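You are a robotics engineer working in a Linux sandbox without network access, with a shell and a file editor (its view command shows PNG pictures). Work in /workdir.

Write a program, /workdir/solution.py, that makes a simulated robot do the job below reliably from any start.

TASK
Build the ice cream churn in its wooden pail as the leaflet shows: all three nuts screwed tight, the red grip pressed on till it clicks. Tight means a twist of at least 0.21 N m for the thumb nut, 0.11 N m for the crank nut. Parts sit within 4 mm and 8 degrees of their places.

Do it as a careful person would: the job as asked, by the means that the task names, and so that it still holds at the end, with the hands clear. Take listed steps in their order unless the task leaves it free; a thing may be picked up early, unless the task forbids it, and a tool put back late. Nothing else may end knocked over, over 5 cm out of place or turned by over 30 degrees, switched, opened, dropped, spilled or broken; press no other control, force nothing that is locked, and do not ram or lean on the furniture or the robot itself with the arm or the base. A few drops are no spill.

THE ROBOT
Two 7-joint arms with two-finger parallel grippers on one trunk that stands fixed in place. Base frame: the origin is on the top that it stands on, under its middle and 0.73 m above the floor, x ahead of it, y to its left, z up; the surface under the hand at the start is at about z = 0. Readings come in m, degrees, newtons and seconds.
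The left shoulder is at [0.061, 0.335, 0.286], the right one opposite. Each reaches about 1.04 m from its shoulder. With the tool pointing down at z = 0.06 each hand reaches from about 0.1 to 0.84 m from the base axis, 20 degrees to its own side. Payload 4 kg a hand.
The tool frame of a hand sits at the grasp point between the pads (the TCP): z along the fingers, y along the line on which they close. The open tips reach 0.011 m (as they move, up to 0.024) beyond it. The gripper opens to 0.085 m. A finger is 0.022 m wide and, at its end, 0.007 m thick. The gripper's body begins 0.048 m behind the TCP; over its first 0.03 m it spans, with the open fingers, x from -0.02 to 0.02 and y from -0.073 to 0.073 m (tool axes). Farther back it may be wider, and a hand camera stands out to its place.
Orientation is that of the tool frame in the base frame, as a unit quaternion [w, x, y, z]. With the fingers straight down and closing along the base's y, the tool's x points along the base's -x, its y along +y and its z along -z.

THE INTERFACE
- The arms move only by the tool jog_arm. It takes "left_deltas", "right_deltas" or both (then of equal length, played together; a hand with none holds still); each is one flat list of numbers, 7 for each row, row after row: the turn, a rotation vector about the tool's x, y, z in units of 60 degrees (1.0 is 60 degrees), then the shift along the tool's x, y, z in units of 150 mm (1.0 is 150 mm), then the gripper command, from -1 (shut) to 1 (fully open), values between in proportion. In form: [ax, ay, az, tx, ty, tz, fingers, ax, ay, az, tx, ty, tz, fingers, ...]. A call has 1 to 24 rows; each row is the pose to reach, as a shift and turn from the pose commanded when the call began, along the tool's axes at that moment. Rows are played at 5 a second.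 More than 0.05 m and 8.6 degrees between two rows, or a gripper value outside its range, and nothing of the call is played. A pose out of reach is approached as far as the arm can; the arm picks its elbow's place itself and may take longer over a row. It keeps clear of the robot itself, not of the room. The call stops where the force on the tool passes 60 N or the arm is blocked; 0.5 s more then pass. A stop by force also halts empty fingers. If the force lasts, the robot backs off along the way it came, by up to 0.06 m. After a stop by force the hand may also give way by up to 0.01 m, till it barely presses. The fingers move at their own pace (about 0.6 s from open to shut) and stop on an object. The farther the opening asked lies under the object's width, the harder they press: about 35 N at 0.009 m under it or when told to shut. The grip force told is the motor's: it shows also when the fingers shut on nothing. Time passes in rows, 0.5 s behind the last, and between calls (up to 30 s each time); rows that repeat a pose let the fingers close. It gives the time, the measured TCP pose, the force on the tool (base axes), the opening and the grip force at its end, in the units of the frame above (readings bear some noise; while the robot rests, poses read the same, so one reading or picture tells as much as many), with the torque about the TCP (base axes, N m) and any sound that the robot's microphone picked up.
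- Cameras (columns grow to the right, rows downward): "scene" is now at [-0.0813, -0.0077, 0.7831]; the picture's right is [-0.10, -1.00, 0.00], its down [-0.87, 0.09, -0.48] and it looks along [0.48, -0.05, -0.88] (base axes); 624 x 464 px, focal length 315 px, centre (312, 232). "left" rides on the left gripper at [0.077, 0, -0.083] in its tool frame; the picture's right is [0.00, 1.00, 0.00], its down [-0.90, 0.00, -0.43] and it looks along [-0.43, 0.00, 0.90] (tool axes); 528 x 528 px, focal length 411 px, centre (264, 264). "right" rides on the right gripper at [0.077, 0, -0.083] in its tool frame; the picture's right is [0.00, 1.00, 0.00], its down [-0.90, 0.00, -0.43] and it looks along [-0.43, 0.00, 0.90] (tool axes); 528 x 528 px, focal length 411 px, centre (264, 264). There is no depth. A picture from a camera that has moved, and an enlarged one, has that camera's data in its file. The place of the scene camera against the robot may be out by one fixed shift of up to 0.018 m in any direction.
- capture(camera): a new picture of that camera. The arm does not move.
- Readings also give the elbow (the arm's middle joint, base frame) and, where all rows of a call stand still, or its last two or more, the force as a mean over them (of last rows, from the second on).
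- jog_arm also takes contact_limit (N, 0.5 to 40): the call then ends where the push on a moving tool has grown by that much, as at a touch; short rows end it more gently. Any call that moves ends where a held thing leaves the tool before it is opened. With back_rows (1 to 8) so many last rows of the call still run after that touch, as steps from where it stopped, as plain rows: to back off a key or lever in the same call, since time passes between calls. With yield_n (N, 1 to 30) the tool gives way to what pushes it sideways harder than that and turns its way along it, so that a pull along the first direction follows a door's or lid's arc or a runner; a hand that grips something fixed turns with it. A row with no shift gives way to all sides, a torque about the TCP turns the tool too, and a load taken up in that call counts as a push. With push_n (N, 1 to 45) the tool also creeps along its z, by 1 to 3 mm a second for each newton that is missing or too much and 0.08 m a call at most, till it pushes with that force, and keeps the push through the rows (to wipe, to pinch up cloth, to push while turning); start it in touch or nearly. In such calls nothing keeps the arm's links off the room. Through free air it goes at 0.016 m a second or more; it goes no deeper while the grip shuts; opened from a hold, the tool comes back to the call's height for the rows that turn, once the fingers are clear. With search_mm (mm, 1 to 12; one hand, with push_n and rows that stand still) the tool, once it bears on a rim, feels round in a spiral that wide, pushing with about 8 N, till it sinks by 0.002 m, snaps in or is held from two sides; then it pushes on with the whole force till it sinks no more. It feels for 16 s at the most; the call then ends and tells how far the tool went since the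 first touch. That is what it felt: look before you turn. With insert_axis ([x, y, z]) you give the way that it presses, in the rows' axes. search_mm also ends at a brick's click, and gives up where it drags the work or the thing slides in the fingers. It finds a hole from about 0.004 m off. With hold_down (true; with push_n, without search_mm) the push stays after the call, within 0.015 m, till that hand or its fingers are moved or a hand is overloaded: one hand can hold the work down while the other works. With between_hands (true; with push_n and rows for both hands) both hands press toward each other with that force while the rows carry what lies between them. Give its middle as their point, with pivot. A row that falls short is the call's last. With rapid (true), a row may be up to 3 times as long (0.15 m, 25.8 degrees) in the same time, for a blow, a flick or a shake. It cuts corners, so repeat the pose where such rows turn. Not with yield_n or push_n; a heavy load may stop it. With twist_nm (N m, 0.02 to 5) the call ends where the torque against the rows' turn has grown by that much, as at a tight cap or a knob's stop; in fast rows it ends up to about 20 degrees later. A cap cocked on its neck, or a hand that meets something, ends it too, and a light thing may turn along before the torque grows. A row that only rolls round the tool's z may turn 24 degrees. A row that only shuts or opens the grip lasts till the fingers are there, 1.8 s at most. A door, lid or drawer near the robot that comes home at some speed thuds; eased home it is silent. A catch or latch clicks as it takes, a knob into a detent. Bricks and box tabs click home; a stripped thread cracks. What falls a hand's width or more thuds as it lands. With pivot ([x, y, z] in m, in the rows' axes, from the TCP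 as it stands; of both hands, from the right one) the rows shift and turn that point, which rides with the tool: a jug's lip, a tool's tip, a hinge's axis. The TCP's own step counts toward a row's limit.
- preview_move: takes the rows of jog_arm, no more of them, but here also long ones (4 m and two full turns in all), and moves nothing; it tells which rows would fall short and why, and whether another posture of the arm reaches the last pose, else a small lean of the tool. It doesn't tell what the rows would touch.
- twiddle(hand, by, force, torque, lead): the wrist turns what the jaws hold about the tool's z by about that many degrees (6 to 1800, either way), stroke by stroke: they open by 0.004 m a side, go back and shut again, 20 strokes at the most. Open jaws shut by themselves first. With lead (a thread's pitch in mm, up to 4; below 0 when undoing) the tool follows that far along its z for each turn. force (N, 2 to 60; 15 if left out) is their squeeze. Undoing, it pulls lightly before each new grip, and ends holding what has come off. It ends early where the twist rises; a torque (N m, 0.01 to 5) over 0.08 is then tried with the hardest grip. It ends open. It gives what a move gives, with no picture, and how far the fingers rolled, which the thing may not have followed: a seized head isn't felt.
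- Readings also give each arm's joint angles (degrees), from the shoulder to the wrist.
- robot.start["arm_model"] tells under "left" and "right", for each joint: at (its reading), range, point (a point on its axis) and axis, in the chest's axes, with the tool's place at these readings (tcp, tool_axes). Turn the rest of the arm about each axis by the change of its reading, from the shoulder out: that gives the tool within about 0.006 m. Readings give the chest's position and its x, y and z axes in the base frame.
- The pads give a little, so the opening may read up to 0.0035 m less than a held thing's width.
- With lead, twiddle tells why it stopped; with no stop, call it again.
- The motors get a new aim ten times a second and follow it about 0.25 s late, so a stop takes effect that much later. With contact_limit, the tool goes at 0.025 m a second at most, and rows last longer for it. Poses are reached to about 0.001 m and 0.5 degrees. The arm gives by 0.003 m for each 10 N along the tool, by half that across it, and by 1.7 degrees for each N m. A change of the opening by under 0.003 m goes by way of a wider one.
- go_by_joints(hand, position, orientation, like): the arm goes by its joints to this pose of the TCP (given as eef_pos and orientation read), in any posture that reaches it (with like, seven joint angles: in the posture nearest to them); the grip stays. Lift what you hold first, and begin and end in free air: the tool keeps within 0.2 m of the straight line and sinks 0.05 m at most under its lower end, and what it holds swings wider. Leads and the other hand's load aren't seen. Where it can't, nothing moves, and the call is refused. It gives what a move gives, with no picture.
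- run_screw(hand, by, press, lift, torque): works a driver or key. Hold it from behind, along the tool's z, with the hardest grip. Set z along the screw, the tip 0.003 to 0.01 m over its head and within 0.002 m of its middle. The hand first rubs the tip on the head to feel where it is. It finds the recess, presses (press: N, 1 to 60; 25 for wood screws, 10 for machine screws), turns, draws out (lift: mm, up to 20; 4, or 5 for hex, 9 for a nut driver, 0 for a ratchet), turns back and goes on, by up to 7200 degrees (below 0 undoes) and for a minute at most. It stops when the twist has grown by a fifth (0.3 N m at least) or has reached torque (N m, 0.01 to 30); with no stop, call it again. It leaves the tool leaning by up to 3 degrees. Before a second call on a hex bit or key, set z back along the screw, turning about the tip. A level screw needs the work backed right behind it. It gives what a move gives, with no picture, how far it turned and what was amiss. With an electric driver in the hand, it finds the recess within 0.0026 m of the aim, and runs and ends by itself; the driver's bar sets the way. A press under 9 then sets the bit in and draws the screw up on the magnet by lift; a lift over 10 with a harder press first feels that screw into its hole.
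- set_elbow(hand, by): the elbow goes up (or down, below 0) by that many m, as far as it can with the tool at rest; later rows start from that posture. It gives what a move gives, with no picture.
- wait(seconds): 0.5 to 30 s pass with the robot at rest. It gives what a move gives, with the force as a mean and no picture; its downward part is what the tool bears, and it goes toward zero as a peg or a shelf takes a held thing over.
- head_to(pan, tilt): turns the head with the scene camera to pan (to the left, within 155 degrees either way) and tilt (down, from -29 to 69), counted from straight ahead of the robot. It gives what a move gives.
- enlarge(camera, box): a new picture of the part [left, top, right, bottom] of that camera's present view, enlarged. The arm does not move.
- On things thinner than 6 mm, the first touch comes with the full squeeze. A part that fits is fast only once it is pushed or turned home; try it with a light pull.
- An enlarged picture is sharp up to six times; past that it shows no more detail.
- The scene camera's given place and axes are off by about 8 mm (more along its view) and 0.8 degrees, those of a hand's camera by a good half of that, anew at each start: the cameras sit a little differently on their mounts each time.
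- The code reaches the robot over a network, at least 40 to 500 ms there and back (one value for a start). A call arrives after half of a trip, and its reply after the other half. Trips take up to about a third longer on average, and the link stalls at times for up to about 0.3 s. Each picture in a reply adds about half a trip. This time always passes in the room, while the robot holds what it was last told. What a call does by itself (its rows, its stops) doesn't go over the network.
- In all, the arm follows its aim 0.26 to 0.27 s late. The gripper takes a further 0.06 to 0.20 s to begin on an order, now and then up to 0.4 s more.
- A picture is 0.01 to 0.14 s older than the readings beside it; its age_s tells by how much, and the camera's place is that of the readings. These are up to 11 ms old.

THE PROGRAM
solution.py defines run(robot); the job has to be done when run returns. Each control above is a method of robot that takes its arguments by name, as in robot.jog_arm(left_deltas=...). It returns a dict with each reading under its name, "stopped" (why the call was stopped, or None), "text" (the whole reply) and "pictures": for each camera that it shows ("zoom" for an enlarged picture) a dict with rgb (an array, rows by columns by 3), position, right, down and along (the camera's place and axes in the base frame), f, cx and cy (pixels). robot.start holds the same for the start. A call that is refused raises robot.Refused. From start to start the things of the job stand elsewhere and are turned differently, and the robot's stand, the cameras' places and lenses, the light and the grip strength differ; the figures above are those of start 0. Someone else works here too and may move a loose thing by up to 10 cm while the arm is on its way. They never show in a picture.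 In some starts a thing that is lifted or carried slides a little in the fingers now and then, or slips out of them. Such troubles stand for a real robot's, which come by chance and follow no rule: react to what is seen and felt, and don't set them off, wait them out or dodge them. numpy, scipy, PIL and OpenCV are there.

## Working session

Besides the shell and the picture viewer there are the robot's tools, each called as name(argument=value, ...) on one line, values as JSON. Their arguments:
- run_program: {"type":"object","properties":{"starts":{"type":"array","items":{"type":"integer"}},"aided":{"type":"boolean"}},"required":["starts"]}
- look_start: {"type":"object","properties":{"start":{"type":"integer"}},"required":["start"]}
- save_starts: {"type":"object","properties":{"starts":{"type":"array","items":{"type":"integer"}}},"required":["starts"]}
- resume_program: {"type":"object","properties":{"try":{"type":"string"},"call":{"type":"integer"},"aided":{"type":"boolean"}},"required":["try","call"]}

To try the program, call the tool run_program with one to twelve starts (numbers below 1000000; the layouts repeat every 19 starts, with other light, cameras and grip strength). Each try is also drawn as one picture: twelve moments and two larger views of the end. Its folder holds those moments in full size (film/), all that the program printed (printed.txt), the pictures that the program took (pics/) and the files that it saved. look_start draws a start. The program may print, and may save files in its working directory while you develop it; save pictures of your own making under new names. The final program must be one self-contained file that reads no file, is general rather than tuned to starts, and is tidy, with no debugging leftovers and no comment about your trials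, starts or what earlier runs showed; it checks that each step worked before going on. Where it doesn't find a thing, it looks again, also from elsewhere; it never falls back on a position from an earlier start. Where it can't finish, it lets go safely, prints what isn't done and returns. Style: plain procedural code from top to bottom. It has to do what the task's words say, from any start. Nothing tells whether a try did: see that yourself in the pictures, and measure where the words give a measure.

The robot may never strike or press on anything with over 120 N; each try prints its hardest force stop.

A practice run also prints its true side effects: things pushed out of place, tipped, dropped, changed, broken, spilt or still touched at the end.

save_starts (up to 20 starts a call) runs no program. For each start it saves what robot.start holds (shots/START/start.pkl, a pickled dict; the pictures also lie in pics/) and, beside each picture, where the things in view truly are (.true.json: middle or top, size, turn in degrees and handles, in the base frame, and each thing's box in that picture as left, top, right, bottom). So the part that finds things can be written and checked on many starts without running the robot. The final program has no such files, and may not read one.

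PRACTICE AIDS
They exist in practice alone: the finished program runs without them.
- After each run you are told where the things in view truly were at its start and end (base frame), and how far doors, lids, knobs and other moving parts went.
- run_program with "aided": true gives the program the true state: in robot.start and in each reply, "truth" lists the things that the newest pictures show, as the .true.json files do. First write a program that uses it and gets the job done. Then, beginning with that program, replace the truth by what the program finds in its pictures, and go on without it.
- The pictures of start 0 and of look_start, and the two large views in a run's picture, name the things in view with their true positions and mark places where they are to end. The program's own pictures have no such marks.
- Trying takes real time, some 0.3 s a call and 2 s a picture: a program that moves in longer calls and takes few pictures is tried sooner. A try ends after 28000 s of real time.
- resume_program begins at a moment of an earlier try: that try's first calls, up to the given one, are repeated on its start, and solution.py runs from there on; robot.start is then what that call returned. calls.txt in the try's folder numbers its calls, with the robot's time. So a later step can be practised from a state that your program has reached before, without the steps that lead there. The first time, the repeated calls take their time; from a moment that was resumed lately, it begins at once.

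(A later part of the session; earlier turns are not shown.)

View /workdir/view/lay0.png

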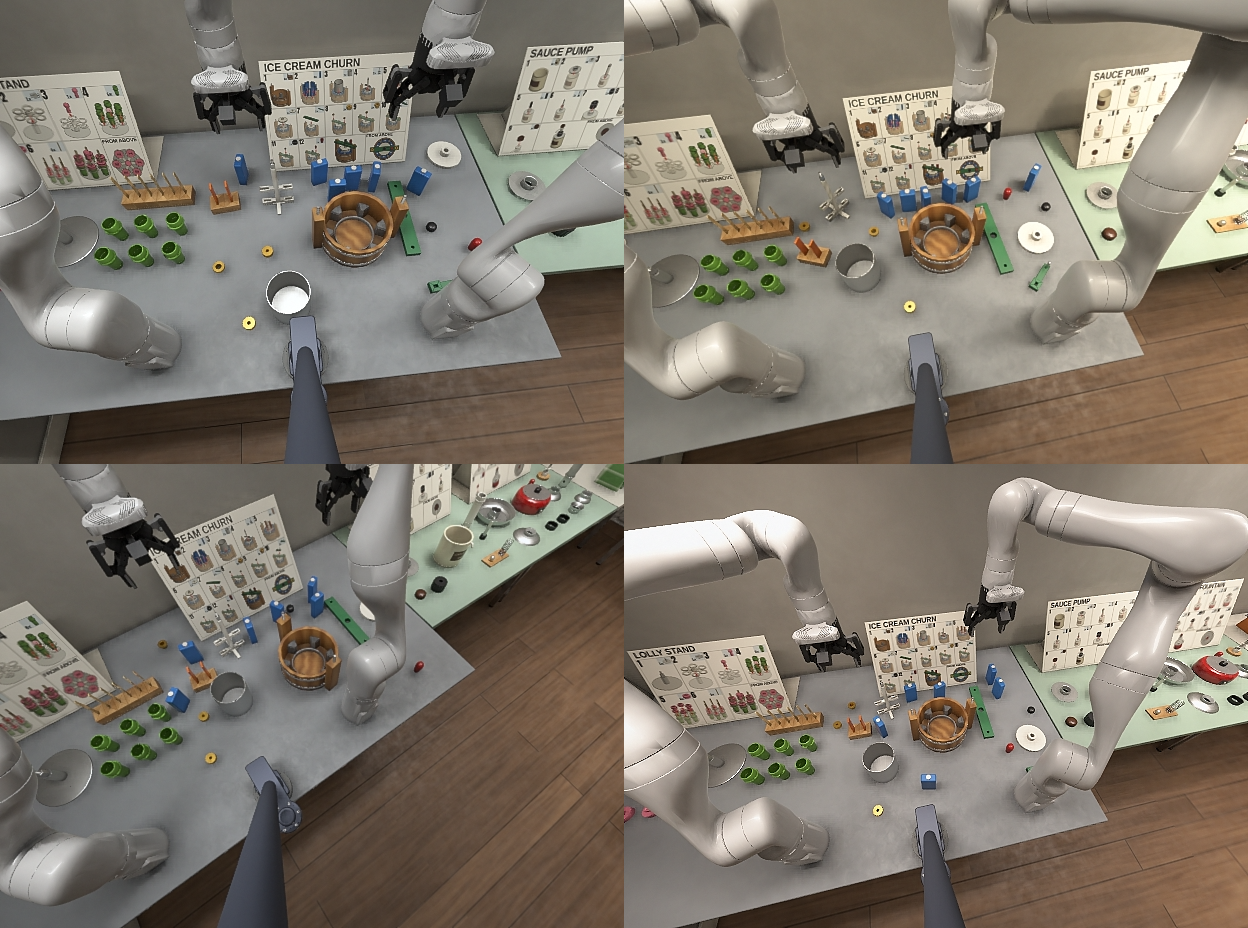

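View /workdir/view/lay1.png

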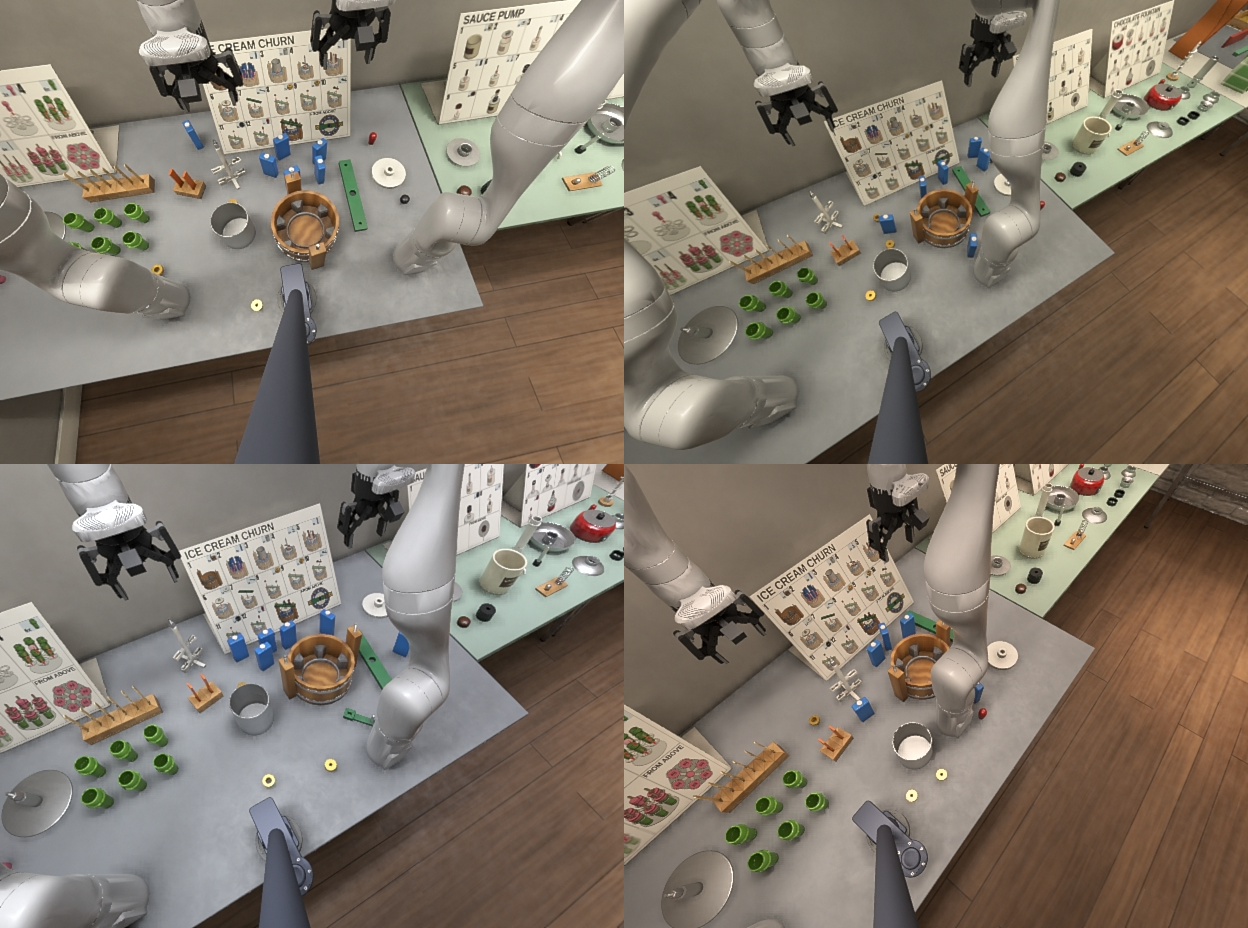

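View /workdir/view/lay2.png

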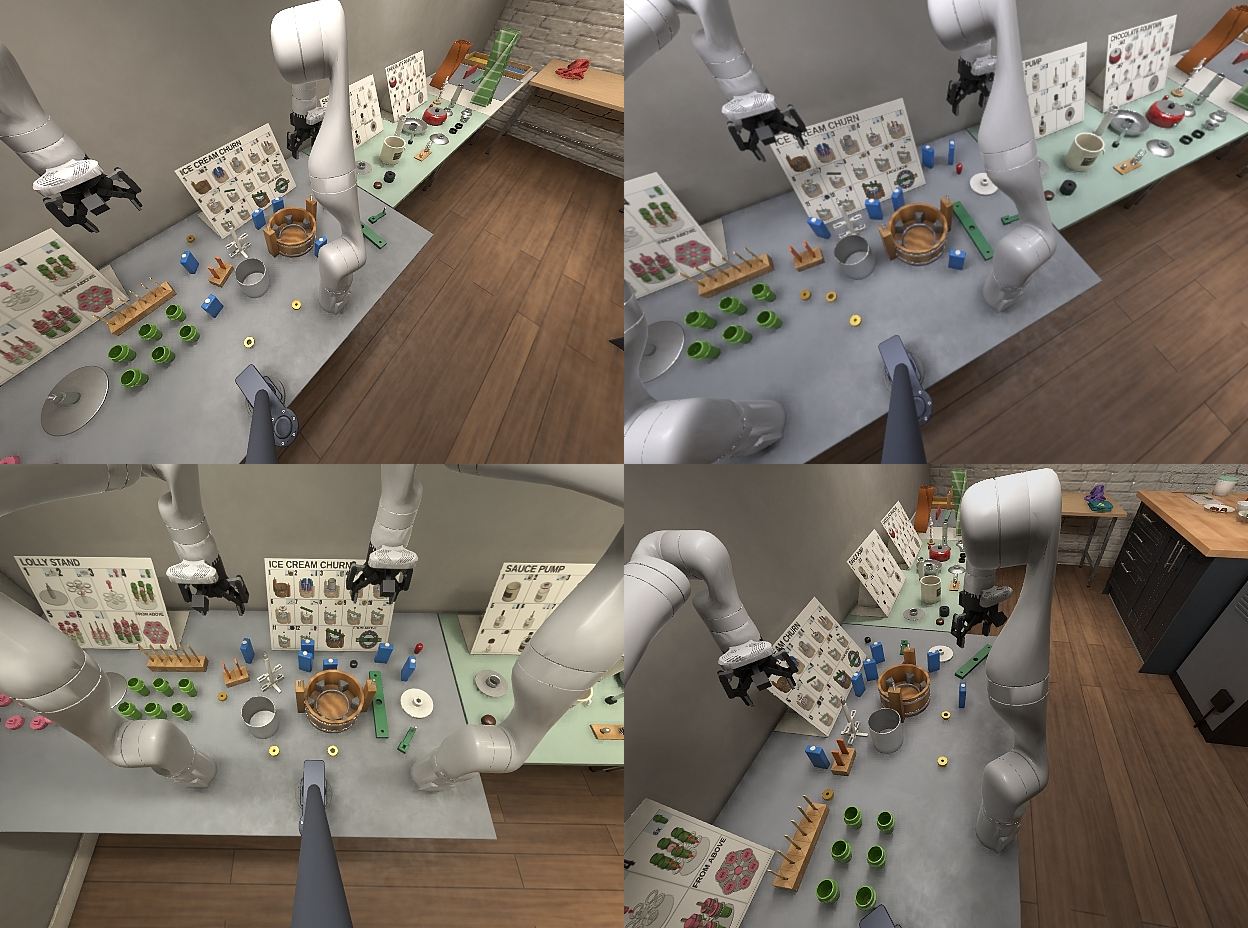

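View /workdir/view/lay3.png

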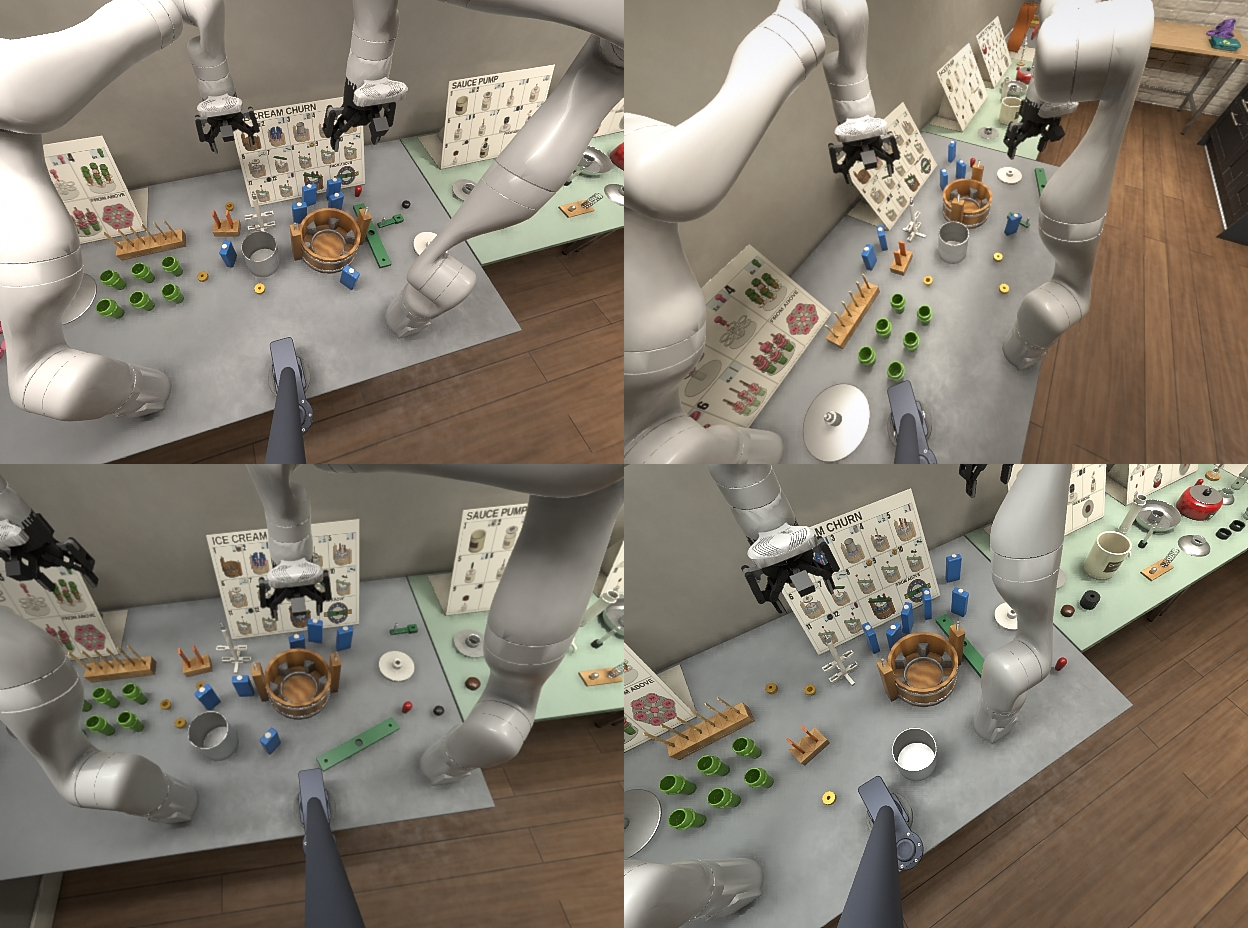

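View /workdir/view/lay4.png

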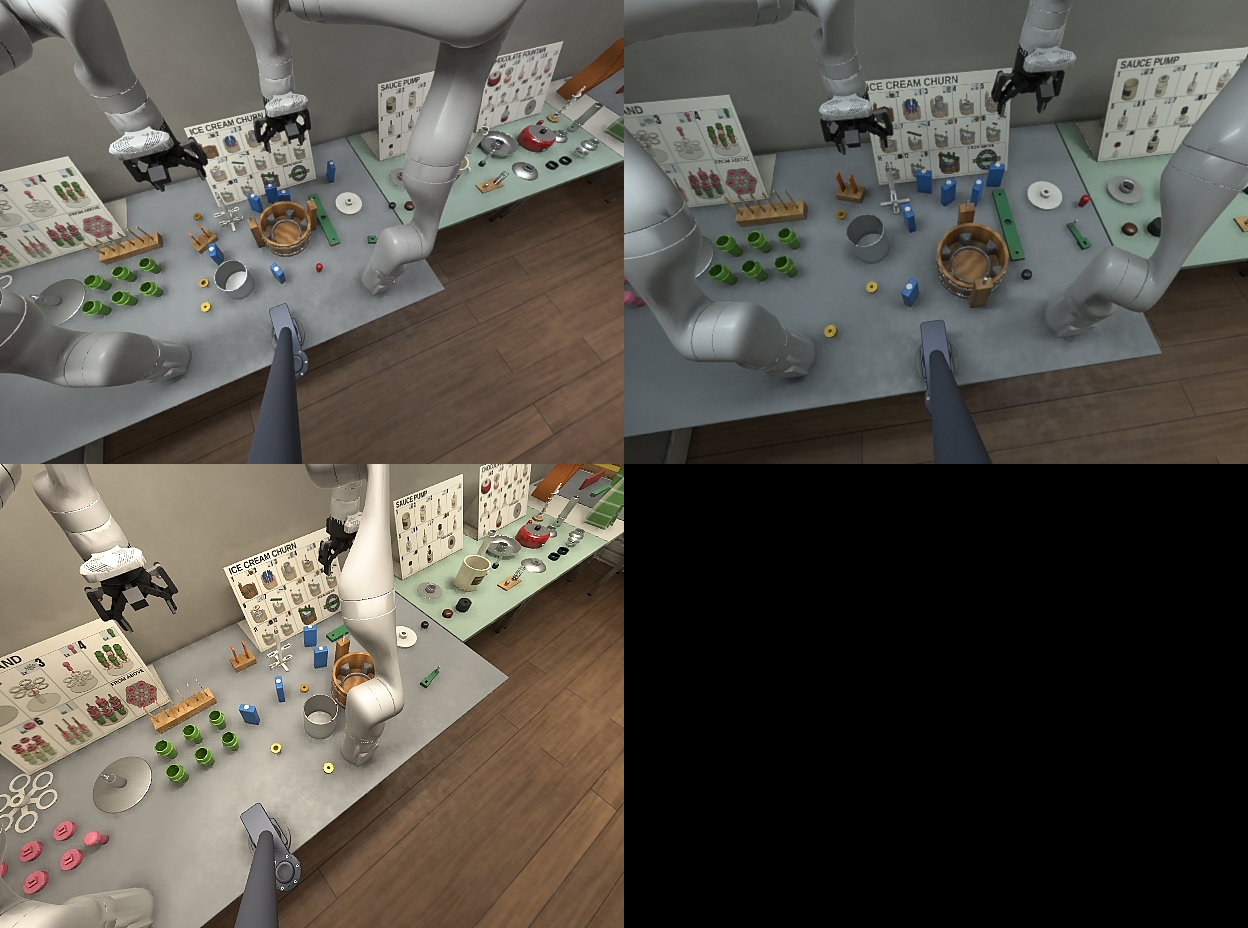

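```bash
cd /workdir
cat > dev/base.py <<'EOF'
import numpy as np, pickle, time
from scipy.spatial.transform import Rotation as Rot
class S: pass
def quatR(q): return Rot.from_quat([q[1],q[2],q[3],q[0]]).as_matrix()
def Rquat(R):
    q=Rot.from_matrix(R).as_quat(); return [float(q[3]),float(q[0]),float(q[1]),float(q[2])]
def Rz(d): return Rot.from_euler('z',d,degrees=True).as_matrix()
DOWN=np.diag([-1.,1,-1])
def down(yaw): return Rz(yaw)@DOWN
def init(robot):
    S.robot=robot; S.r=robot.start; S.grip={'left':1.,'right':1.}; S.n=0
def call(name,**kw):
    r=getattr(S.robot,name)(**kw)
    if 'left_eef_pos' in r: S.r=r
    return r
def pose(h): return np.array(S.r[h+'_eef_pos']), quatR(S.r[h+'_orientation'])
def rows_to(h,p,R,g=None,step=0.04,rot=8.0):
    p0,R0=pose(h)
    dp=R0.T@(np.array(p)-p0); rv=Rot.from_matrix(R0.T@R).as_rotvec(degrees=True)
    n=max(1,int(np.ceil(np.linalg.norm(dp)/step)),int(np.ceil(np.linalg.norm(rv)/rot)))
    g=S.grip[h] if g is None else g
    return [list(rv*k/n/60)+list(dp*k/n/0.15)+[g] for k in range(1,n+1)]
def move(h,p,R=None,g=None,step=0.04,rot=8.0,**kw):
    if R is None: R=pose(h)[1]
    if g is not None: S.grip[h]=g
    while True:
        rows=rows_to(h,p,R,g,step,rot)
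        r=call('jog_arm',**{h+'_deltas':[float(x) for row in rows[:24] for x in row]},**kw)
        if len(rows)<=24 or r['stopped']: return r
def save(name,r):
    pickle.dump(r,open(name+'.pkl','wb'))
def snap(h,name,box=None):
    r=call('capture',camera=h) if box is None else call('enlarge',camera=h,box=box)
    r=dict(r); r['state']={k:v for k,v in S.r.items() if k not in('pictures',)}
    save(name,r); return r
EOF
cat > solution.py <<'EOF'
import sys,os,time
sys.path.insert(0,'/workdir/dev')
print(os.getcwd(), os.listdir('.'))
from base import *
def run(robot):
    init(robot)
    t=time.time()
    r=move('left',[0.30,0.25,0.35]); print(r['text']); print(r.keys(), list(r['pictures'].keys()) if r.get('pictures') else None, time.time()-t)
    r=move('right',[0.30,-0.16,0.30]); print(r['text'],time.time()-t)
    r=snap('right','pail0'); print(r['text'], r.keys(),time.time()-t)
    r=call('preview_move',right_deltas=[0,0,3,0,0,0,1]); print(r)
    r=call('preview_move',right_deltas=[0,0,-3,0,0,0,1]); print(r['text'])
    r=call('wait',seconds=1); print(r['text'],time.time()-t)
    r=call('head_to',pan=-10,tilt=50); print(r['text'],list(r['pictures'].keys()),time.time()-t)
EOF
```

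```text
(no output)
```

run_program(starts=[0], aided=true)

```text
start 0: the program ran to its end; ended at 8 s after 7 calls; force stops 0; side effects: none; picture: runs/003_start0/film.png
truly, at the start (base frame, m): churn pail middle [0.301, -0.159, 0.089], turned -87.0 degrees; freezer pack middle [0.499, -0.086, 0.048], turned 105.0 degrees; freezer pack middle [0.466, -0.243, 0.048], turned 166.0 degrees; freezer pack middle [0.439, -0.367, 0.048], turned 48.0 degrees; freezer pack middle [0.53, 0.14, 0.048], turned -9.0 degrees; freezer pack middle [0.468, -0.177, 0.048], turned -88.0 degrees; freezer pack middle [0.427, -0.127, 0.048], turned -92.0 degrees; scraper slat middle [0.438, 0.211, 0.054], turned 7.0 degrees; scraper slat middle [0.442, 0.171, 0.054], turned 7.0 degrees; churn can middle [0.13, 0.025, 0.054], turned 176.0 degrees; churn dasher middle [0.437, 0.04, 0.093], turned -89.0 degrees; can lid middle [0.563, -0.494, 0.014], turned -139.0 degrees; churn bridge middle [0.35, -0.31, 0.008], turned 0.0 degrees; bearing bush middle [0.242, 0.203, 0.01], turned 159.0 degrees; churn crank middle [0.141, -0.371, 0.023], turned -84.0 degrees; thumb nut middle [0.275, 0.076, 0.009], turned 98.0 degrees
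truly, at the end (base frame, m): churn pail middle [0.301, -0.159, 0.089], turned -87.0 degrees; freezer pack middle [0.499, -0.086, 0.048], turned 105.0 degrees; freezer pack middle [0.466, -0.243, 0.048], turned 166.0 degrees; freezer pack middle [0.439, -0.367, 0.048], turned 48.0 degrees; freezer pack middle [0.53, 0.14, 0.048], turned -9.0 degrees; freezer pack middle [0.468, -0.177, 0.048], turned -88.0 degrees; freezer pack middle [0.427, -0.127, 0.048], turned -92.0 degrees; scraper slat middle [0.438, 0.211, 0.054], turned 7.0 degrees; scraper slat middle [0.442, 0.171, 0.054], turned 7.0 degrees; churn can middle [0.13, 0.025, 0.054], turned 176.0 degrees; churn dasher middle [0.437, 0.04, 0.093], turned -89.0 degrees; can lid middle [0.563, -0.494, 0.014], turned -139.0 degrees; churn bridge middle [0.35, -0.31, 0.008], turned 0.0 degrees; bearing bush middle [0.242, 0.203, 0.01], turned 159.0 degrees; churn crank middle [0.141, -0.371, 0.023], turned -84.0 degrees; thumb nut middle [0.275, 0.076, 0.009], turned 98.0 degrees
me': 'can lid', 'centre': [0.563, -0.494, 0.014], 'size': [0.106, 0.106, 0.027], 'yaw': -139.0, 'tilt': 0, 'foot_top_z': [0.0, 0.027]}, {'name': 'churn bridge', 'centre': [0.35, -0.31, 0.008], 'size': [0.24, 0.038, 0.015], 'yaw': 0.0, 'tilt': 0, 'foot_top_z': [0.0, 0.015]}, {'name': 'bearing bush', 'centre': [0.242, 0.203, 0.01], 'size': [0.03, 0.03, 0.019], 'yaw': 159.0, 'tilt': 0, 'foot_top_z': [0.0, 0.019]}, {'name': 'churn crank', 'centre': [0.141, -0.371, 0.023], 'size': [0.088, 0.026, 0.046], 'yaw': -84.0, 'tilt': 0, 'foot_top_z': [0.0, 0.046]}, {'name': 'thumb nut', 'centre': [0.275, 0.076, 0.009], 'size': [0.03, 0.03, 0.018], 'yaw': 98.0, 'tilt': 0, 'foot_top_z': [0.0, 0.018]}], 'pictures': {}}
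right hand would fall short: row 1 (row 1: joint 6, 7 at its end (1 is at the shoulder); short by 0.001 m and 66.0 degrees; another posture of the arm reaches the last pose)
time: 6.2
left_eef_pos: [0.3005, 0.2493, 0.3505]
left_orientation: [0.0, 0.0, 1.0, 0.0]
left_wrist_force: [0.2, 0.0, -0.1]
left_mean force: [-0.05, 0.01, -0.01]
left_moment: [-0.02, -0.01, -0.01]
left_finger_gap: 0.0854
left_gripper_force: 0.1
left_joint angles: [-9.0, -8.0, -22.7, 105.1, -3.1, 82.4, 166.9]
left_elbow: [-0.0025, 0.326, 0.7026]
right_eef_pos: [0.3008, -0.1602, 0.2985]
right_orientation: [0.001, 0.0, 1.0, 0.0]
right_wrist_force: [0.2, -0.2, 0.1]
right_mean force: [-0.04, 0.04, 0.05]
right_moment: [0.03, 0.0, -0.02]
right_finger_gap: 0.0853
right_gripper_force: 0.1
right_joint angles: [130.4, -20.6, 75.0, 110.4, 20.6, 76.0, 118.5]
right_elbow: [0.1597, -0.4321, 0.6799]
chest position: [-0.0, -0.0002, 0.2858]
chest axes: [[1.0, 0.0, 0.0], [0.0, 1.0, 0.0], [0.0, 0.0, 1.0]]
head pan, tilt: [-5.6, 61.2] 7.358498573303223
time: 7.7
left_eef_pos: [0.3005, 0.2493, 0.3505]
left_orientation: [0.0, 0.0, 1.0, 0.0]
left_wrist_force: [0.1, 0.8, 0.3]
left_moment: [-0.02, -0.01, -0.02]
left_finger_gap: 0.0854
left_gripper_force: 0.1
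left_joint angles: [-9.0, -8.0, -22.7, 105.1, -3.1, 82.4, 166.9]
left_elbow: [-0.0025, 0.326, 0.7026]
right_eef_pos: [0.3008, -0.1602, 0.2985]
right_orientation: [0.001, 0.0, 1.0, 0.0]
right_wrist_force: [-0.6, -0.2, 0.3]
right_moment: [-0.02, 0.0, 0.02]
right_finger_gap: 0.0853
right_gripper_force: 0.1
right_joint angles: [130.4, -20.7, 75.0, 110.4, 20.6, 76.0, 118.5]
right_elbow: [0.1597, -0.4321, 0.6799]
chest position: [-0.0, -0.0002, 0.2858]
chest axes: [[1.0, 0.0, 0.0], [0.0, 1.0, 0.0], [0.0, 0.0, 1.0]]
head pan, tilt: [-10.0, 50.1] [] 9.126525163650513
```

```bash
cd /workdir; ls runs/003_start0 runs/003_start0/pics; cat runs/003_start0/calls.txt; cut -c1-400 runs/003_start0/printed.txt | grep -v "^left_\|^right_\|^chest"; python3 -c "import numpy, scipy, cv2, PIL; print(numpy.__version__, scipy.__version__, cv2.__version__, PIL.__version__)"; pip list 2>/dev/null | head -40
```

```text
runs/003_start0:
calls.txt
film
film.png
pail0.pkl
pics
printed.txt
solution.py

runs/003_start0/pics:
000_left.json
000_left.png
000_right.json
000_right.png
000_scene.json
000_scene.png
003_right.json
003_right.png
1 2.1 s jog_arm
2 3.6 s jog_arm
3 3.9 s capture
4 4.2 s preview_move
5 4.5 s preview_move
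6 6.2 s wait
7 7.7 s head_to
/workdir/runs/003_start0 ['.link', 'solution.py', 'printed.txt', 'pics']
time: 2.1
left joints allow a turn about the tool's z of: [10.0, -360.0]
head pan, tilt: [-5.6, 61.2]
dict_keys(['stopped', 'text', 'time', 'left_eef_pos', 'left_orientation', 'left_wrist_force', 'left_moment', 'left_finger_gap', 'left_gripper_force', 'left_joint angles', 'left_elbow', 'right_eef_pos', 'right_orientation', 'right_wrist_force', 'right_moment', 'right_finger_gap', 'right_gripper_force', 'right_joint angles', 'right_elbow', "left joints allow a turn about the tool's z of", 'chest pos
time: 3.6
right joints allow a turn about the tool's z of: [310.0, -110.0]
head pan, tilt: [-5.6, 61.2] 3.3263089656829834
taken dict_keys(['stopped', 'text', 'taken', 'truth', 'pictures', 'state']) 4.747025489807129
{'stopped': None, 'text': 'every row is in reach', 'every row is in reach': '', 'truth': [{'name': 'churn pail', 'centre': [0.301, -0.159, 0.089], 'size': [0.226, 0.18, 0.178], 'yaw': -87.0, 'tilt': 0, 'foot_top_z': [0.0, 0.178]}, {'name': 'freezer pack', 'centre': [0.499, -0.086, 0.048], 'size': [0.046, 0.022, 0.095], 'yaw': 105.0, 'tilt': 0, 'foot_top_z': [0.0, 0.095]}, {'name': 'freezer pack', 
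right hand would fall short: row 1 (row 1: joint 6, 7 at its end (1 is at the shoulder); short by 0.001 m and 66.0 degrees; another posture of the arm reaches the last pose)
time: 6.2
head pan, tilt: [-5.6, 61.2] 7.358498573303223
time: 7.7
head pan, tilt: [-10.0, 50.1] [] 9.126525163650513
2.3.5 1.16.1 4.12.0 12.3.0
```

```bash
cd /workdir; cat >> dev/base.py <<'EOF'
CAMP=np.array([0.077,0,-0.083]); CA=np.array([-0.43,0,0.903]); CA/=np.linalg.norm(CA)
def tilt(yaw,pitch): return down(yaw)@Rot.from_euler('y',pitch,degrees=True).as_matrix()
def view_pose(pt,R,dist):
    cam=np.array(pt)-R@CA*dist
    return cam-R@CAMP
def goto(h,p,R):
    pv=call('go_by_joints',hand=h,position=[float(x) for x in p],orientation=Rquat(R))
    return pv
def proj(pic,P):
    d=np.atleast_2d(P)-np.array(pic['position']); z=d@np.array(pic['along'])
    return np.c_[pic['cx']+pic['f']*(d@np.array(pic['right']))/z, pic['cy']+pic['f']*(d@np.array(pic['down']))/z]
def zoom_at(h,name,pt,half):
    p,R=pose(h); c=R.T@(np.array(pt)-p)-CAMP
    z=c@CA; u=264+411*c[1]/z; v=264+411*(c@np.array([-CA[2],0,CA[0]]))/z; w=411*half/z
    u=np.clip(u,w,528-w); v=np.clip(v,w,528-w)
    return snap(h,name,[int(u-w),int(v-w),int(u-w)+int(2*w),int(v-w)+int(2*w)])
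EOF
cat > solution.py <<'EOF'
import sys,os,time
sys.path.insert(0,'/workdir/dev')
from base import *
def run(robot):
    init(robot)
    move('left',[0.30,0.30,0.35])
    R=tilt(0,-30)
    r=move('right',view_pose([0.63,-0.20,0.12],R,0.40),R); print(r['text'])
    snap('right','leaf')
    for j in range(2):
        for i in range(2):
            snap('right',f'leaf{i}{j}',[40+i*210,60+j*170,40+i*210+240,60+j*170+240])
EOF
```

```text
(no output)
```

run_program(starts=[0])

```text
start 0: the program ran to its end; ended at 6 s after 7 calls; force stops 0; side effects: none; picture: runs/004_start0/film.png
truly, at the start (base frame, m): churn pail middle [0.301, -0.159, 0.089], turned -87.0 degrees; freezer pack middle [0.499, -0.086, 0.048], turned 105.0 degrees; freezer pack middle [0.466, -0.243, 0.048], turned 166.0 degrees; freezer pack middle [0.439, -0.367, 0.048], turned 48.0 degrees; freezer pack middle [0.53, 0.14, 0.048], turned -9.0 degrees; freezer pack middle [0.468, -0.177, 0.048], turned -88.0 degrees; freezer pack middle [0.427, -0.127, 0.048], turned -92.0 degrees; scraper slat middle [0.438, 0.211, 0.054], turned 7.0 degrees; scraper slat middle [0.442, 0.171, 0.054], turned 7.0 degrees; churn can middle [0.13, 0.025, 0.054], turned 176.0 degrees; churn dasher middle [0.437, 0.04, 0.093], turned -89.0 degrees; can lid middle [0.563, -0.494, 0.014], turned -139.0 degrees; churn bridge middle [0.35, -0.31, 0.008], turned 0.0 degrees; bearing bush middle [0.242, 0.203, 0.01], turned 159.0 degrees; churn crank middle [0.141, -0.371, 0.023], turned -84.0 degrees; thumb nut middle [0.275, 0.076, 0.009], turned 98.0 degrees
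truly, at the end (base frame, m): churn pail middle [0.301, -0.159, 0.089], turned -87.0 degrees; freezer pack middle [0.499, -0.086, 0.048], turned 105.0 degrees; freezer pack middle [0.466, -0.243, 0.048], turned 166.0 degrees; freezer pack middle [0.439, -0.367, 0.048], turned 48.0 degrees; freezer pack middle [0.53, 0.14, 0.048], turned -9.0 degrees; freezer pack middle [0.468, -0.177, 0.048], turned -88.0 degrees; freezer pack middle [0.427, -0.127, 0.048], turned -92.0 degrees; scraper slat middle [0.438, 0.211, 0.054], turned 7.0 degrees; scraper slat middle [0.442, 0.171, 0.054], turned 7.0 degrees; churn can middle [0.13, 0.025, 0.054], turned 176.0 degrees; churn dasher middle [0.437, 0.04, 0.093], turned -89.0 degrees; can lid middle [0.563, -0.494, 0.014], turned -139.0 degrees; churn bridge middle [0.35, -0.31, 0.008], turned 0.0 degrees; bearing bush middle [0.242, 0.203, 0.01], turned 159.0 degrees; churn crank middle [0.141, -0.371, 0.023], turned -84.0 degrees; thumb nut middle [0.275, 0.076, 0.009], turned 98.0 degrees
time: 4.0
left_eef_pos: [0.3002, 0.3012, 0.3508]
left_orientation: [0.0, 0.0, 1.0, 0.0]
left_wrist_force: [-0.5, -0.5, 0.0]
left_moment: [0.01, 0.01, 0.03]
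left_finger_gap: 0.0854
left_gripper_force: 0.3
left_joint angles: [-1.4, -9.4, -6.4, 106.8, -1.1, 82.7, 175.3]
left_elbow: [-0.0092, 0.3335, 0.7013]
right_eef_pos: [0.4087, -0.2, 0.3131]
right_orientation: [0.256, -0.001, 0.967, -0.001]
right_wrist_force: [-1.1, 0.7, -0.3]
right_moment: [0.02, 0.05, -0.01]
right_finger_gap: 0.0853
right_gripper_force: 0.0
right_joint angles: [106.6, -19.4, 55.2, 121.5, 46.8, 57.9, 108.0]
right_elbow: [0.1051, -0.4567, 0.6857]
right joints allow a turn about the tool's z of: [300.0, -100.0]
chest position: [-0.0, -0.0002, 0.2858]
chest axes: [[1.0, 0.0, 0.0], [0.0, 1.0, 0.0], [0.0, 0.0, 1.0]]
head pan, tilt: [-5.6, 61.2]
```

```bash
cd /workdir; cat > dev/mont.py <<'EOF'
import sys, numpy as np
from PIL import Image
def mont(files,out,cols=2,rot=0,scale=1.0):
    ims=[Image.open(f).convert('RGB').rotate(rot) if isinstance(f,str) else Image.fromarray(f).rotate(rot) for f in files]
    if scale!=1: ims=[i.resize((int(i.width*scale),int(i.height*scale)),Image.LANCZOS) for i in ims]
    w=max(i.width for i in ims); h=max(i.height for i in ims); rows=(len(ims)+cols-1)//cols
    M=Image.new('RGB',(w*cols,h*rows))
    for k,i in enumerate(ims): M.paste(i,((k%cols)*w,(k//cols)*h))
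    M.save(out)
if __name__=='__main__':
    out=sys.argv[1]; cols=int(sys.argv[2]); rot=int(sys.argv[3]); sc=float(sys.argv[4]); mont(sys.argv[5:],out,cols,rot,sc)
EOF
cd runs/004_start0/pics; ls; python3 /workdir/dev/mont.py /workdir/view/a.png 2 180 1.3 007_zoom.png 006_zoom.png 005_zoom.png 004_zoom.png
```

```text
000_left.json
000_left.png
000_right.json
000_right.png
000_scene.json
000_scene.png
003_right.json
003_right.png
004_zoom.json
004_zoom.png
005_zoom.json
005_zoom.png
006_zoom.json
006_zoom.png
008_zoom.json
008_zoom.pngTraceback (most recent call last):
  File "/workdir/dev/mont.py", line 11, in <module>
    out=sys.argv[1]; cols=int(sys.argv[2]); rot=int(sys.argv[3]); sc=float(sys.argv[4]); mont(sys.argv[5:],out,cols,rot,sc)
                                                                                         ~~~~^^^^^^^^^^^^^^^^^^^^^^^^^^^^^^
  File "/workdir/dev/mont.py", line 4, in mont
    ims=[Image.open(f).convert('RGB').rotate(rot) if isinstance(f,str) else Image.fromarray(f).rotate(rot) for f in files]
         ~~~~~~~~~~^^^
    fp = builtins.open(filename, "rb")
FileNotFoundError: [Errno 2] No such file or directory: '007_zoom.png'
```

View /workdir/view/a.png

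```text
The path /workdir/view/a.png does not exist. Please provide a valid path.
```

```bash
cd /workdir/runs/004_start0/pics; python3 /workdir/dev/mont.py /workdir/view/a.png 2 180 1.3 008_zoom.png 006_zoom.png 005_zoom.png 004_zoom.png
```

```text
(no output)
```

View /workdir/view/a.png

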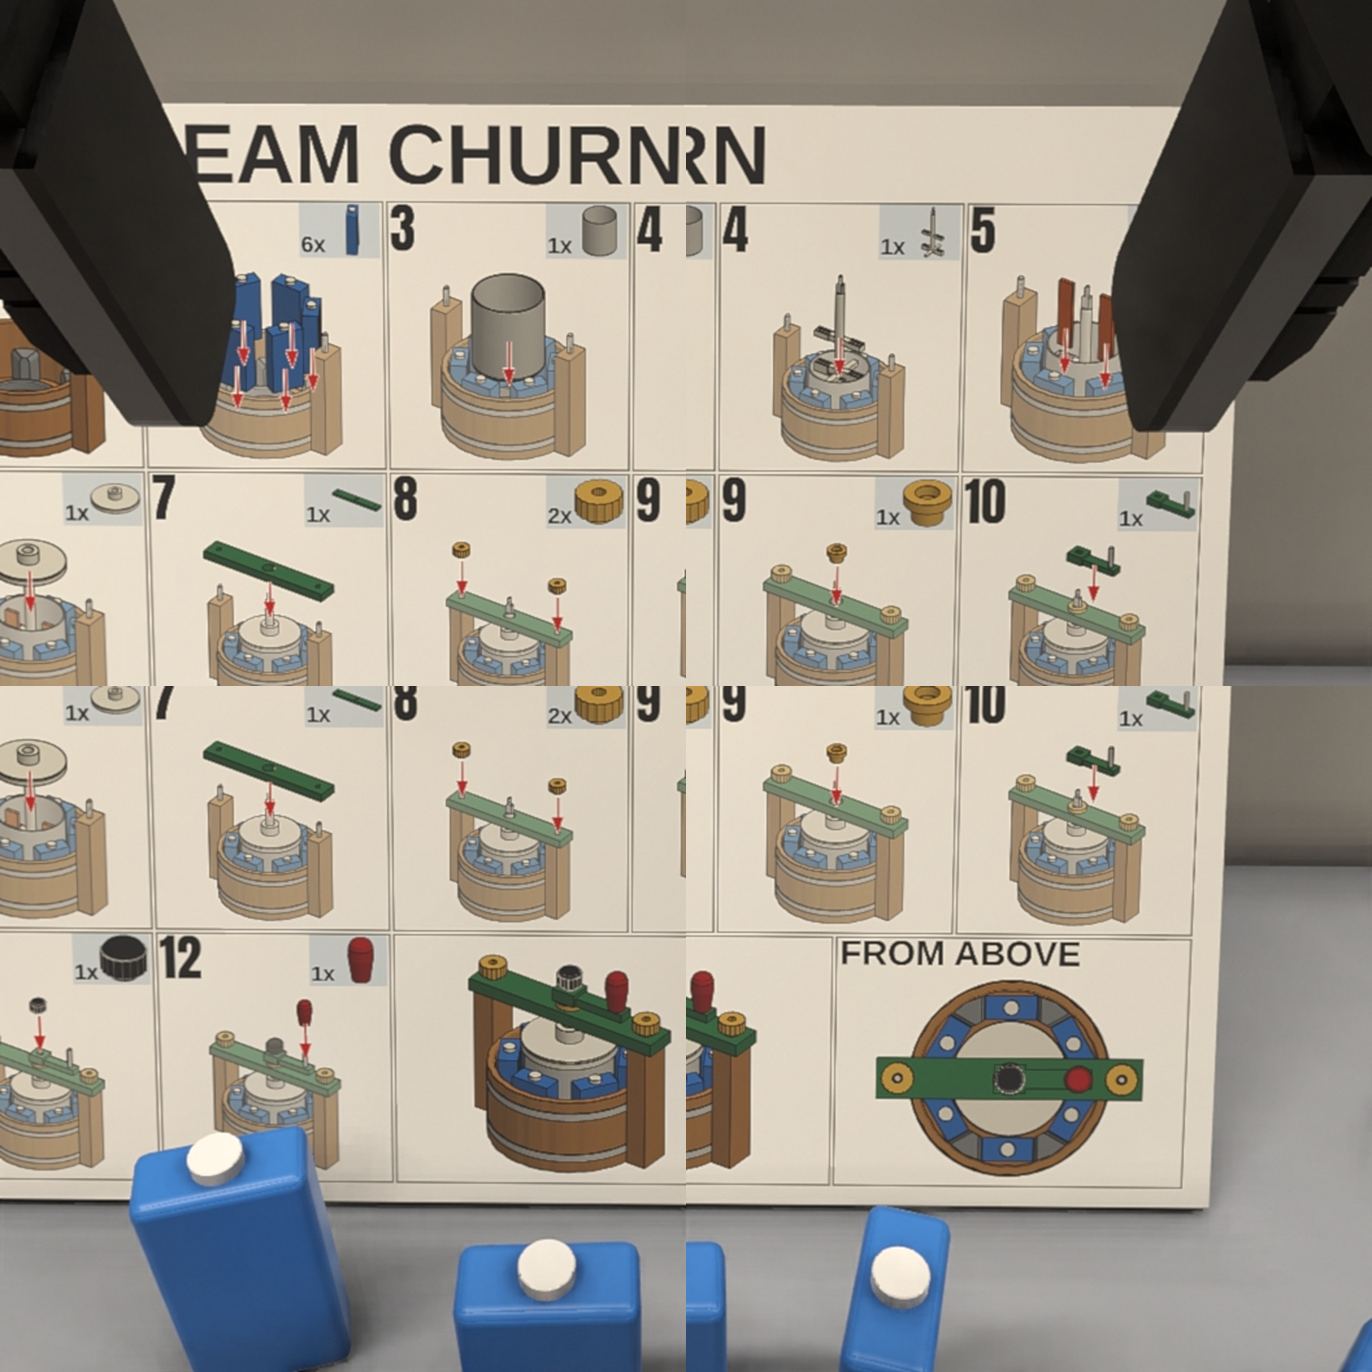

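```bash
cd /workdir; cat > solution.py <<'EOF'
import sys,os,time
sys.path.insert(0,'/workdir/dev')
from base import *
def run(robot):
    init(robot)
    move('left',[0.40,0.38,0.38])
    h='right'
    def view(name,pt,yaw,pitch,dist,half=None):
        R=tilt(yaw,pitch); p=view_pose(pt,R,dist)
        r=move(h,p,R)
        err=np.linalg.norm(pose(h)[0]-p)
        print(name,np.round(p,3),round(err,4),r['stopped'],r['right_joint angles'])
        if half is None: r=snap(h,name)
        else:
            for k,(q,hf) in enumerate(half): r=zoom_at(h,name+f'_{k}',q,hf)
        return r
    for k,(yaw,pitch,d) in enumerate([(0,0,0.3),(-60,0,0.3),(-120,0,0.3),(-120,20,0.42),(0,25,0.42),(60,10,0.3)]):
        view(f'cal{k}',[0.46,-0.21,0.095],yaw,pitch,d)
    r=view('w0',[0.45,-0.45,0.0],0,25.5,0.45)
    for t in r['truth']: print(t)
    r=view('w1',[0.33,-0.02,0.0],0,25.5,0.45)
    for t in r['truth']: print(t)
    T={t['name']:t for t in robot.start['truth']}
    pail=np.array(T['churn pail']['centre']); pail[2]=0.05
    view('pailtop',pail,0,25.5,0.33,[(pail,0.13)])
    view('pailobl',pail,0,-10,0.40,[(pail,0.13),(pail+[0,0.1,0.115],0.035)])
    view('pailobl2',pail,-90,-15,0.40,[(pail,0.13)])
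    d=np.array(T['churn dasher']['centre'])
    view('dashtop',d,0,25.5,0.26,[(d,0.05),(d+[0,0,0.08],0.02)])
    view('dashobl',d,0,-25,0.38,[(d,0.10),(d+[0,0,0.075],0.03),(d+[0,0,-0.05],0.055)])
    view('dashobl2',d,80,-25,0.38,[(d,0.10),(d+[0,0,0.075],0.03),(d+[0,0,-0.05],0.055)])
    d=np.array(T['churn can']['centre'])
    view('cantop',d,0,25.5,0.30,[(d,0.075)])
    view('canobl',d,0,0,0.30,[(d,0.085)])
    d=np.array([0.475,0.10,0.05])
    view('slatobl',d,45,-10,0.33,[(d,0.07),([0.56,0.08,0.01],0.03)])
    view('slattop',d,0,25.5,0.30,[(d,0.06),([0.56,0.08,0.01],0.03)])
    d=np.array([0.24,0.03,0.01])
    view('nuttop',d,0,25.5,0.32,[(d,0.03)])
    view('nutobl',d,90,-10,0.36,[(d,0.03)])
    d=np.array(T['churn crank']['centre'])
    view('cranktop',d,0,25.5,0.30,[(d,0.055),([0.34,-0.35,0.01],0.13)])
    view('crankobl',d,-30,-15,0.36,[(d,0.055)])
    d=np.array(T['can lid']['centre'])
    view('lidobl',d,-60,-10,0.36,[(d,0.07)])
EOF
```

```text
(no output)
```

run_program(starts=[12], aided=true)

```text
start 12: the program ran to its end; ended at 74 s after 56 calls; force stops 0; side effects: none; picture: runs/005_start12/film.png
truly, at the start (base frame, m): churn pail middle [0.33, -0.2, 0.089], turned -90.0 degrees; freezer pack middle [0.362, 0.1, 0.048], turned 156.0 degrees; freezer pack middle [0.451, -0.139, 0.048], turned -91.0 degrees; freezer pack middle [0.198, -0.22, 0.048], turned -143.0 degrees; freezer pack middle [0.515, -0.188, 0.048], turned -83.0 degrees; freezer pack middle [0.457, -0.263, 0.048], turned 99.0 degrees; freezer pack middle [0.52, -0.276, 0.048], turned -90.0 degrees; scraper slat middle [0.483, 0.118, 0.054], turned -15.0 degrees; scraper slat middle [0.473, 0.08, 0.054], turned -15.0 degrees; churn can middle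 [0.33, 0.006, 0.054], turned 94.0 degrees; churn dasher middle [0.458, -0.011, 0.093], turned -92.0 degrees; can lid middle [0.246, -0.515, 0.014], turned -95.0 degrees; churn bridge middle [0.339, -0.35, 0.008], turned 0.0 degrees; bearing bush middle [0.564, 0.08, 0.01], turned 38.0 degrees; churn crank middle [0.368, -0.43, 0.023], turned 95.0 degrees; thumb nut middle [0.245, 0.032, 0.009], turned 97.0 degrees
truly, at the end (base frame, m): churn pail middle [0.33, -0.2, 0.089], turned -90.0 degrees; freezer pack middle [0.362, 0.1, 0.048], turned 156.0 degrees; freezer pack middle [0.451, -0.139, 0.048], turned -91.0 degrees; freezer pack middle [0.198, -0.22, 0.048], turned -143.0 degrees; freezer pack middle [0.515, -0.188, 0.048], turned -83.0 degrees; freezer pack middle [0.457, -0.263, 0.048], turned 99.0 degrees; freezer pack middle [0.52, -0.276, 0.048], turned -90.0 degrees; scraper slat middle [0.483, 0.118, 0.054], turned -15.0 degrees; scraper slat middle [0.473, 0.08, 0.054], turned -15.0 degrees; churn can middle [0.33, 0.006, 0.054], turned 94.0 degrees; churn dasher middle [0.458, -0.011, 0.093], turned -92.0 degrees; can lid middle [0.246, -0.515, 0.014], turned -95.0 degrees; churn bridge middle [0.339, -0.35, 0.008], turned 0.0 degrees; bearing bush middle [0.564, 0.08, 0.01], turned 38.0 degrees; churn crank middle [0.368, -0.43, 0.023], turned 95.0 degrees; thumb nut middle [0.245, 0.032, 0.009], turned 97.0 degrees
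0.02, 0.005, 0.092], 'yaw': -15.0, 'tilt': 0, 'foot_top_z': [0.008, 0.1]}
{'name': 'scraper slat', 'centre': [0.473, 0.08, 0.054], 'size': [0.02, 0.005, 0.092], 'yaw': -15.0, 'tilt': 0, 'foot_top_z': [0.008, 0.1]}
{'name': 'churn can', 'centre': [0.33, 0.006, 0.054], 'size': [0.098, 0.098, 0.108], 'yaw': 94.0, 'tilt': 0, 'foot_top_z': [0.0, 0.108]}
{'name': 'churn dasher', 'centre': [0.458, -0.011, 0.093], 'size': [0.089, 0.09, 0.186], 'yaw': -92.0, 'tilt': 0, 'foot_top_z': [0.0, 0.186]}
{'name': 'can lid', 'centre': [0.246, -0.515, 0.014], 'size': [0.106, 0.106, 0.027], 'yaw': -95.0, 'tilt': 0, 'foot_top_z': [0.0, 0.027]}
{'name': 'churn bridge', 'centre': [0.339, -0.35, 0.008], 'size': [0.24, 0.038, 0.015], 'yaw': 0.0, 'tilt': 0, 'foot_top_z': [0.0, 0.015]}
{'name': 'bearing bush', 'centre': [0.564, 0.08, 0.01], 'size': [0.03, 0.03, 0.019], 'yaw': 38.0, 'tilt': 0, 'foot_top_z': [0.0, 0.019]}
{'name': 'churn crank', 'centre': [0.368, -0.43, 0.023], 'size': [0.088, 0.026, 0.046], 'yaw': 95.0, 'tilt': 0, 'foot_top_z': [0.0, 0.046]}
{'name': 'thumb nut', 'centre': [0.245, 0.032, 0.009], 'size': [0.03, 0.03, 0.018], 'yaw': 97.0, 'tilt': 0, 'foot_top_z': [0.0, 0.018]}
pailtop [ 0.364 -0.2    0.272] 0.0016 None [150.9, -51.7, 90.3, 91.0, 28.9, 101.1, 116.3]
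pailobl [ 0.188 -0.2    0.307] 0.0013 None [116.9, -29.7, 28.4, 124.8, 24.4, 82.9, 84.9]
pailobl2 [ 0.33  -0.036  0.294] 0.0022 None [89.1, 29.6, 57.3, 84.1, -12.3, 88.4, 57.7]
dashtop [ 0.492 -0.011  0.245] 0.0011 None [36.5, 53.2, 23.5, 41.0, -28.7, 112.0, 157.1]
dashobl [ 0.27  -0.011  0.292] 0.0006 None [93.7, 5.6, 19.5, 109.6, 25.9, 60.6, 93.5]
dashobl2 [ 0.425 -0.196  0.292] 0.0019 None [142.3, -76.7, 45.3, 107.4, 60.7, 101.1, 175.4]
cantop [0.364 0.006 0.246] 0.0419 None [175.5, -55.7, 92.2, 81.6, 38.5, 95.7, 117.0]
canobl [0.278 0.006 0.242] 0.0829 None [175.4, -54.3, 88.8, 87.9, 41.2, 92.0, 107.0]
slatobl [0.403 0.028 0.25 ] 0.0678 None [175.4, -54.2, 88.5, 88.1, 42.2, 91.4, 107.9]
slattop [0.509 0.1   0.242] 0.1908 None [175.6, -54.3, 88.7, 87.5, 42.4, 91.5, 107.8]
nuttop [0.274 0.03  0.222] 0.1016 None [175.4, -50.2, 94.4, 88.0, 37.5, 87.6, 111.5]
nutobl [ 0.24  -0.089  0.235] 0.0011 None [163.3, -55.2, 60.3, 124.3, 50.3, 81.7, 152.0]
cranktop [ 0.402 -0.43   0.215] 0.0022 None [126.4, -60.3, 91.8, 90.7, 44.9, 108.8, 141.9]
crankobl [ 0.249 -0.361  0.237] 0.0008 None [79.8, -36.8, 35.0, 139.6, 36.5, 73.1, 88.3]
lidobl [ 0.187 -0.412  0.239] 0.0012 None [48.4, -37.1, 28.4, 139.2, 27.8, 75.2, 87.5]
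```

```bash
cd /workdir/runs/005_start12; grep -v "^{" printed.txt | head -9; grep "crank nut\|grip" printed.txt; cat > /workdir/dev/pk.py <<'EOF'
import sys,pickle
sys.path.insert(0,'/workdir/dev')
from mont import mont
def pic(f):
    r=pickle.load(open(f,'rb')); return list(r['pictures'].values())[0]
if __name__=='__main__':
    mont([pic(f)['rgb'] for f in sys.argv[4:]],sys.argv[1],int(sys.argv[2]),180,float(sys.argv[3]))
EOF
python3 /workdir/dev/pk.py /workdir/view/a.png 3 1 pailtop_0.pkl pailobl_0.pkl pailobl_1.pkl pailobl2_0.pkl w0.pkl w1.pkl; python3 /workdir/dev/pk.py /workdir/view/b.png 3 1 dashtop_0.pkl dashtop_1.pkl dashobl_0.pkl dashobl_1.pkl dashobl_2.pkl dashobl2_0.pkl dashobl2_1.pkl dashobl2_2.pkl cantop_0.pkl
```

```text
cal0 [ 0.408 -0.21   0.283] 0.0008 None [139.0, -31.5, 91.7, 101.7, 32.1, 79.4, 126.3]
cal1 [ 0.434 -0.165  0.283] 0.0012 None [156.8, -24.8, 115.8, 94.4, 22.9, 75.4, 75.0]
cal2 [ 0.486 -0.165  0.283] 0.0011 None [164.7, -28.3, 127.0, 85.7, 22.7, 77.2, 20.9]
cal3 [ 0.458 -0.213  0.409] 0.0016 None [121.5, -6.6, 112.3, 88.3, -9.4, 76.6, 52.8]
cal4 [ 0.491 -0.21   0.407] 0.0082 None [165.9, -37.1, 134.6, 49.0, 6.8, 117.4, 125.4]
cal5 [ 0.451 -0.226  0.289] 0.0008 None [152.8, -49.7, 85.2, 88.2, 48.7, 104.6, 175.2]
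w0 [ 0.484 -0.45   0.342] 0.0105 None [145.5, -42.5, 128.3, 56.8, 30.2, 117.7, 175.5]
w1 [ 0.364 -0.02   0.342] 0.0409 None [175.4, -49.6, 96.0, 67.8, 26.2, 109.1, 109.5]
pailtop [ 0.364 -0.2    0.272] 0.0016 None [150.9, -51.7, 90.3, 91.0, 28.9, 101.1, 116.3]
```

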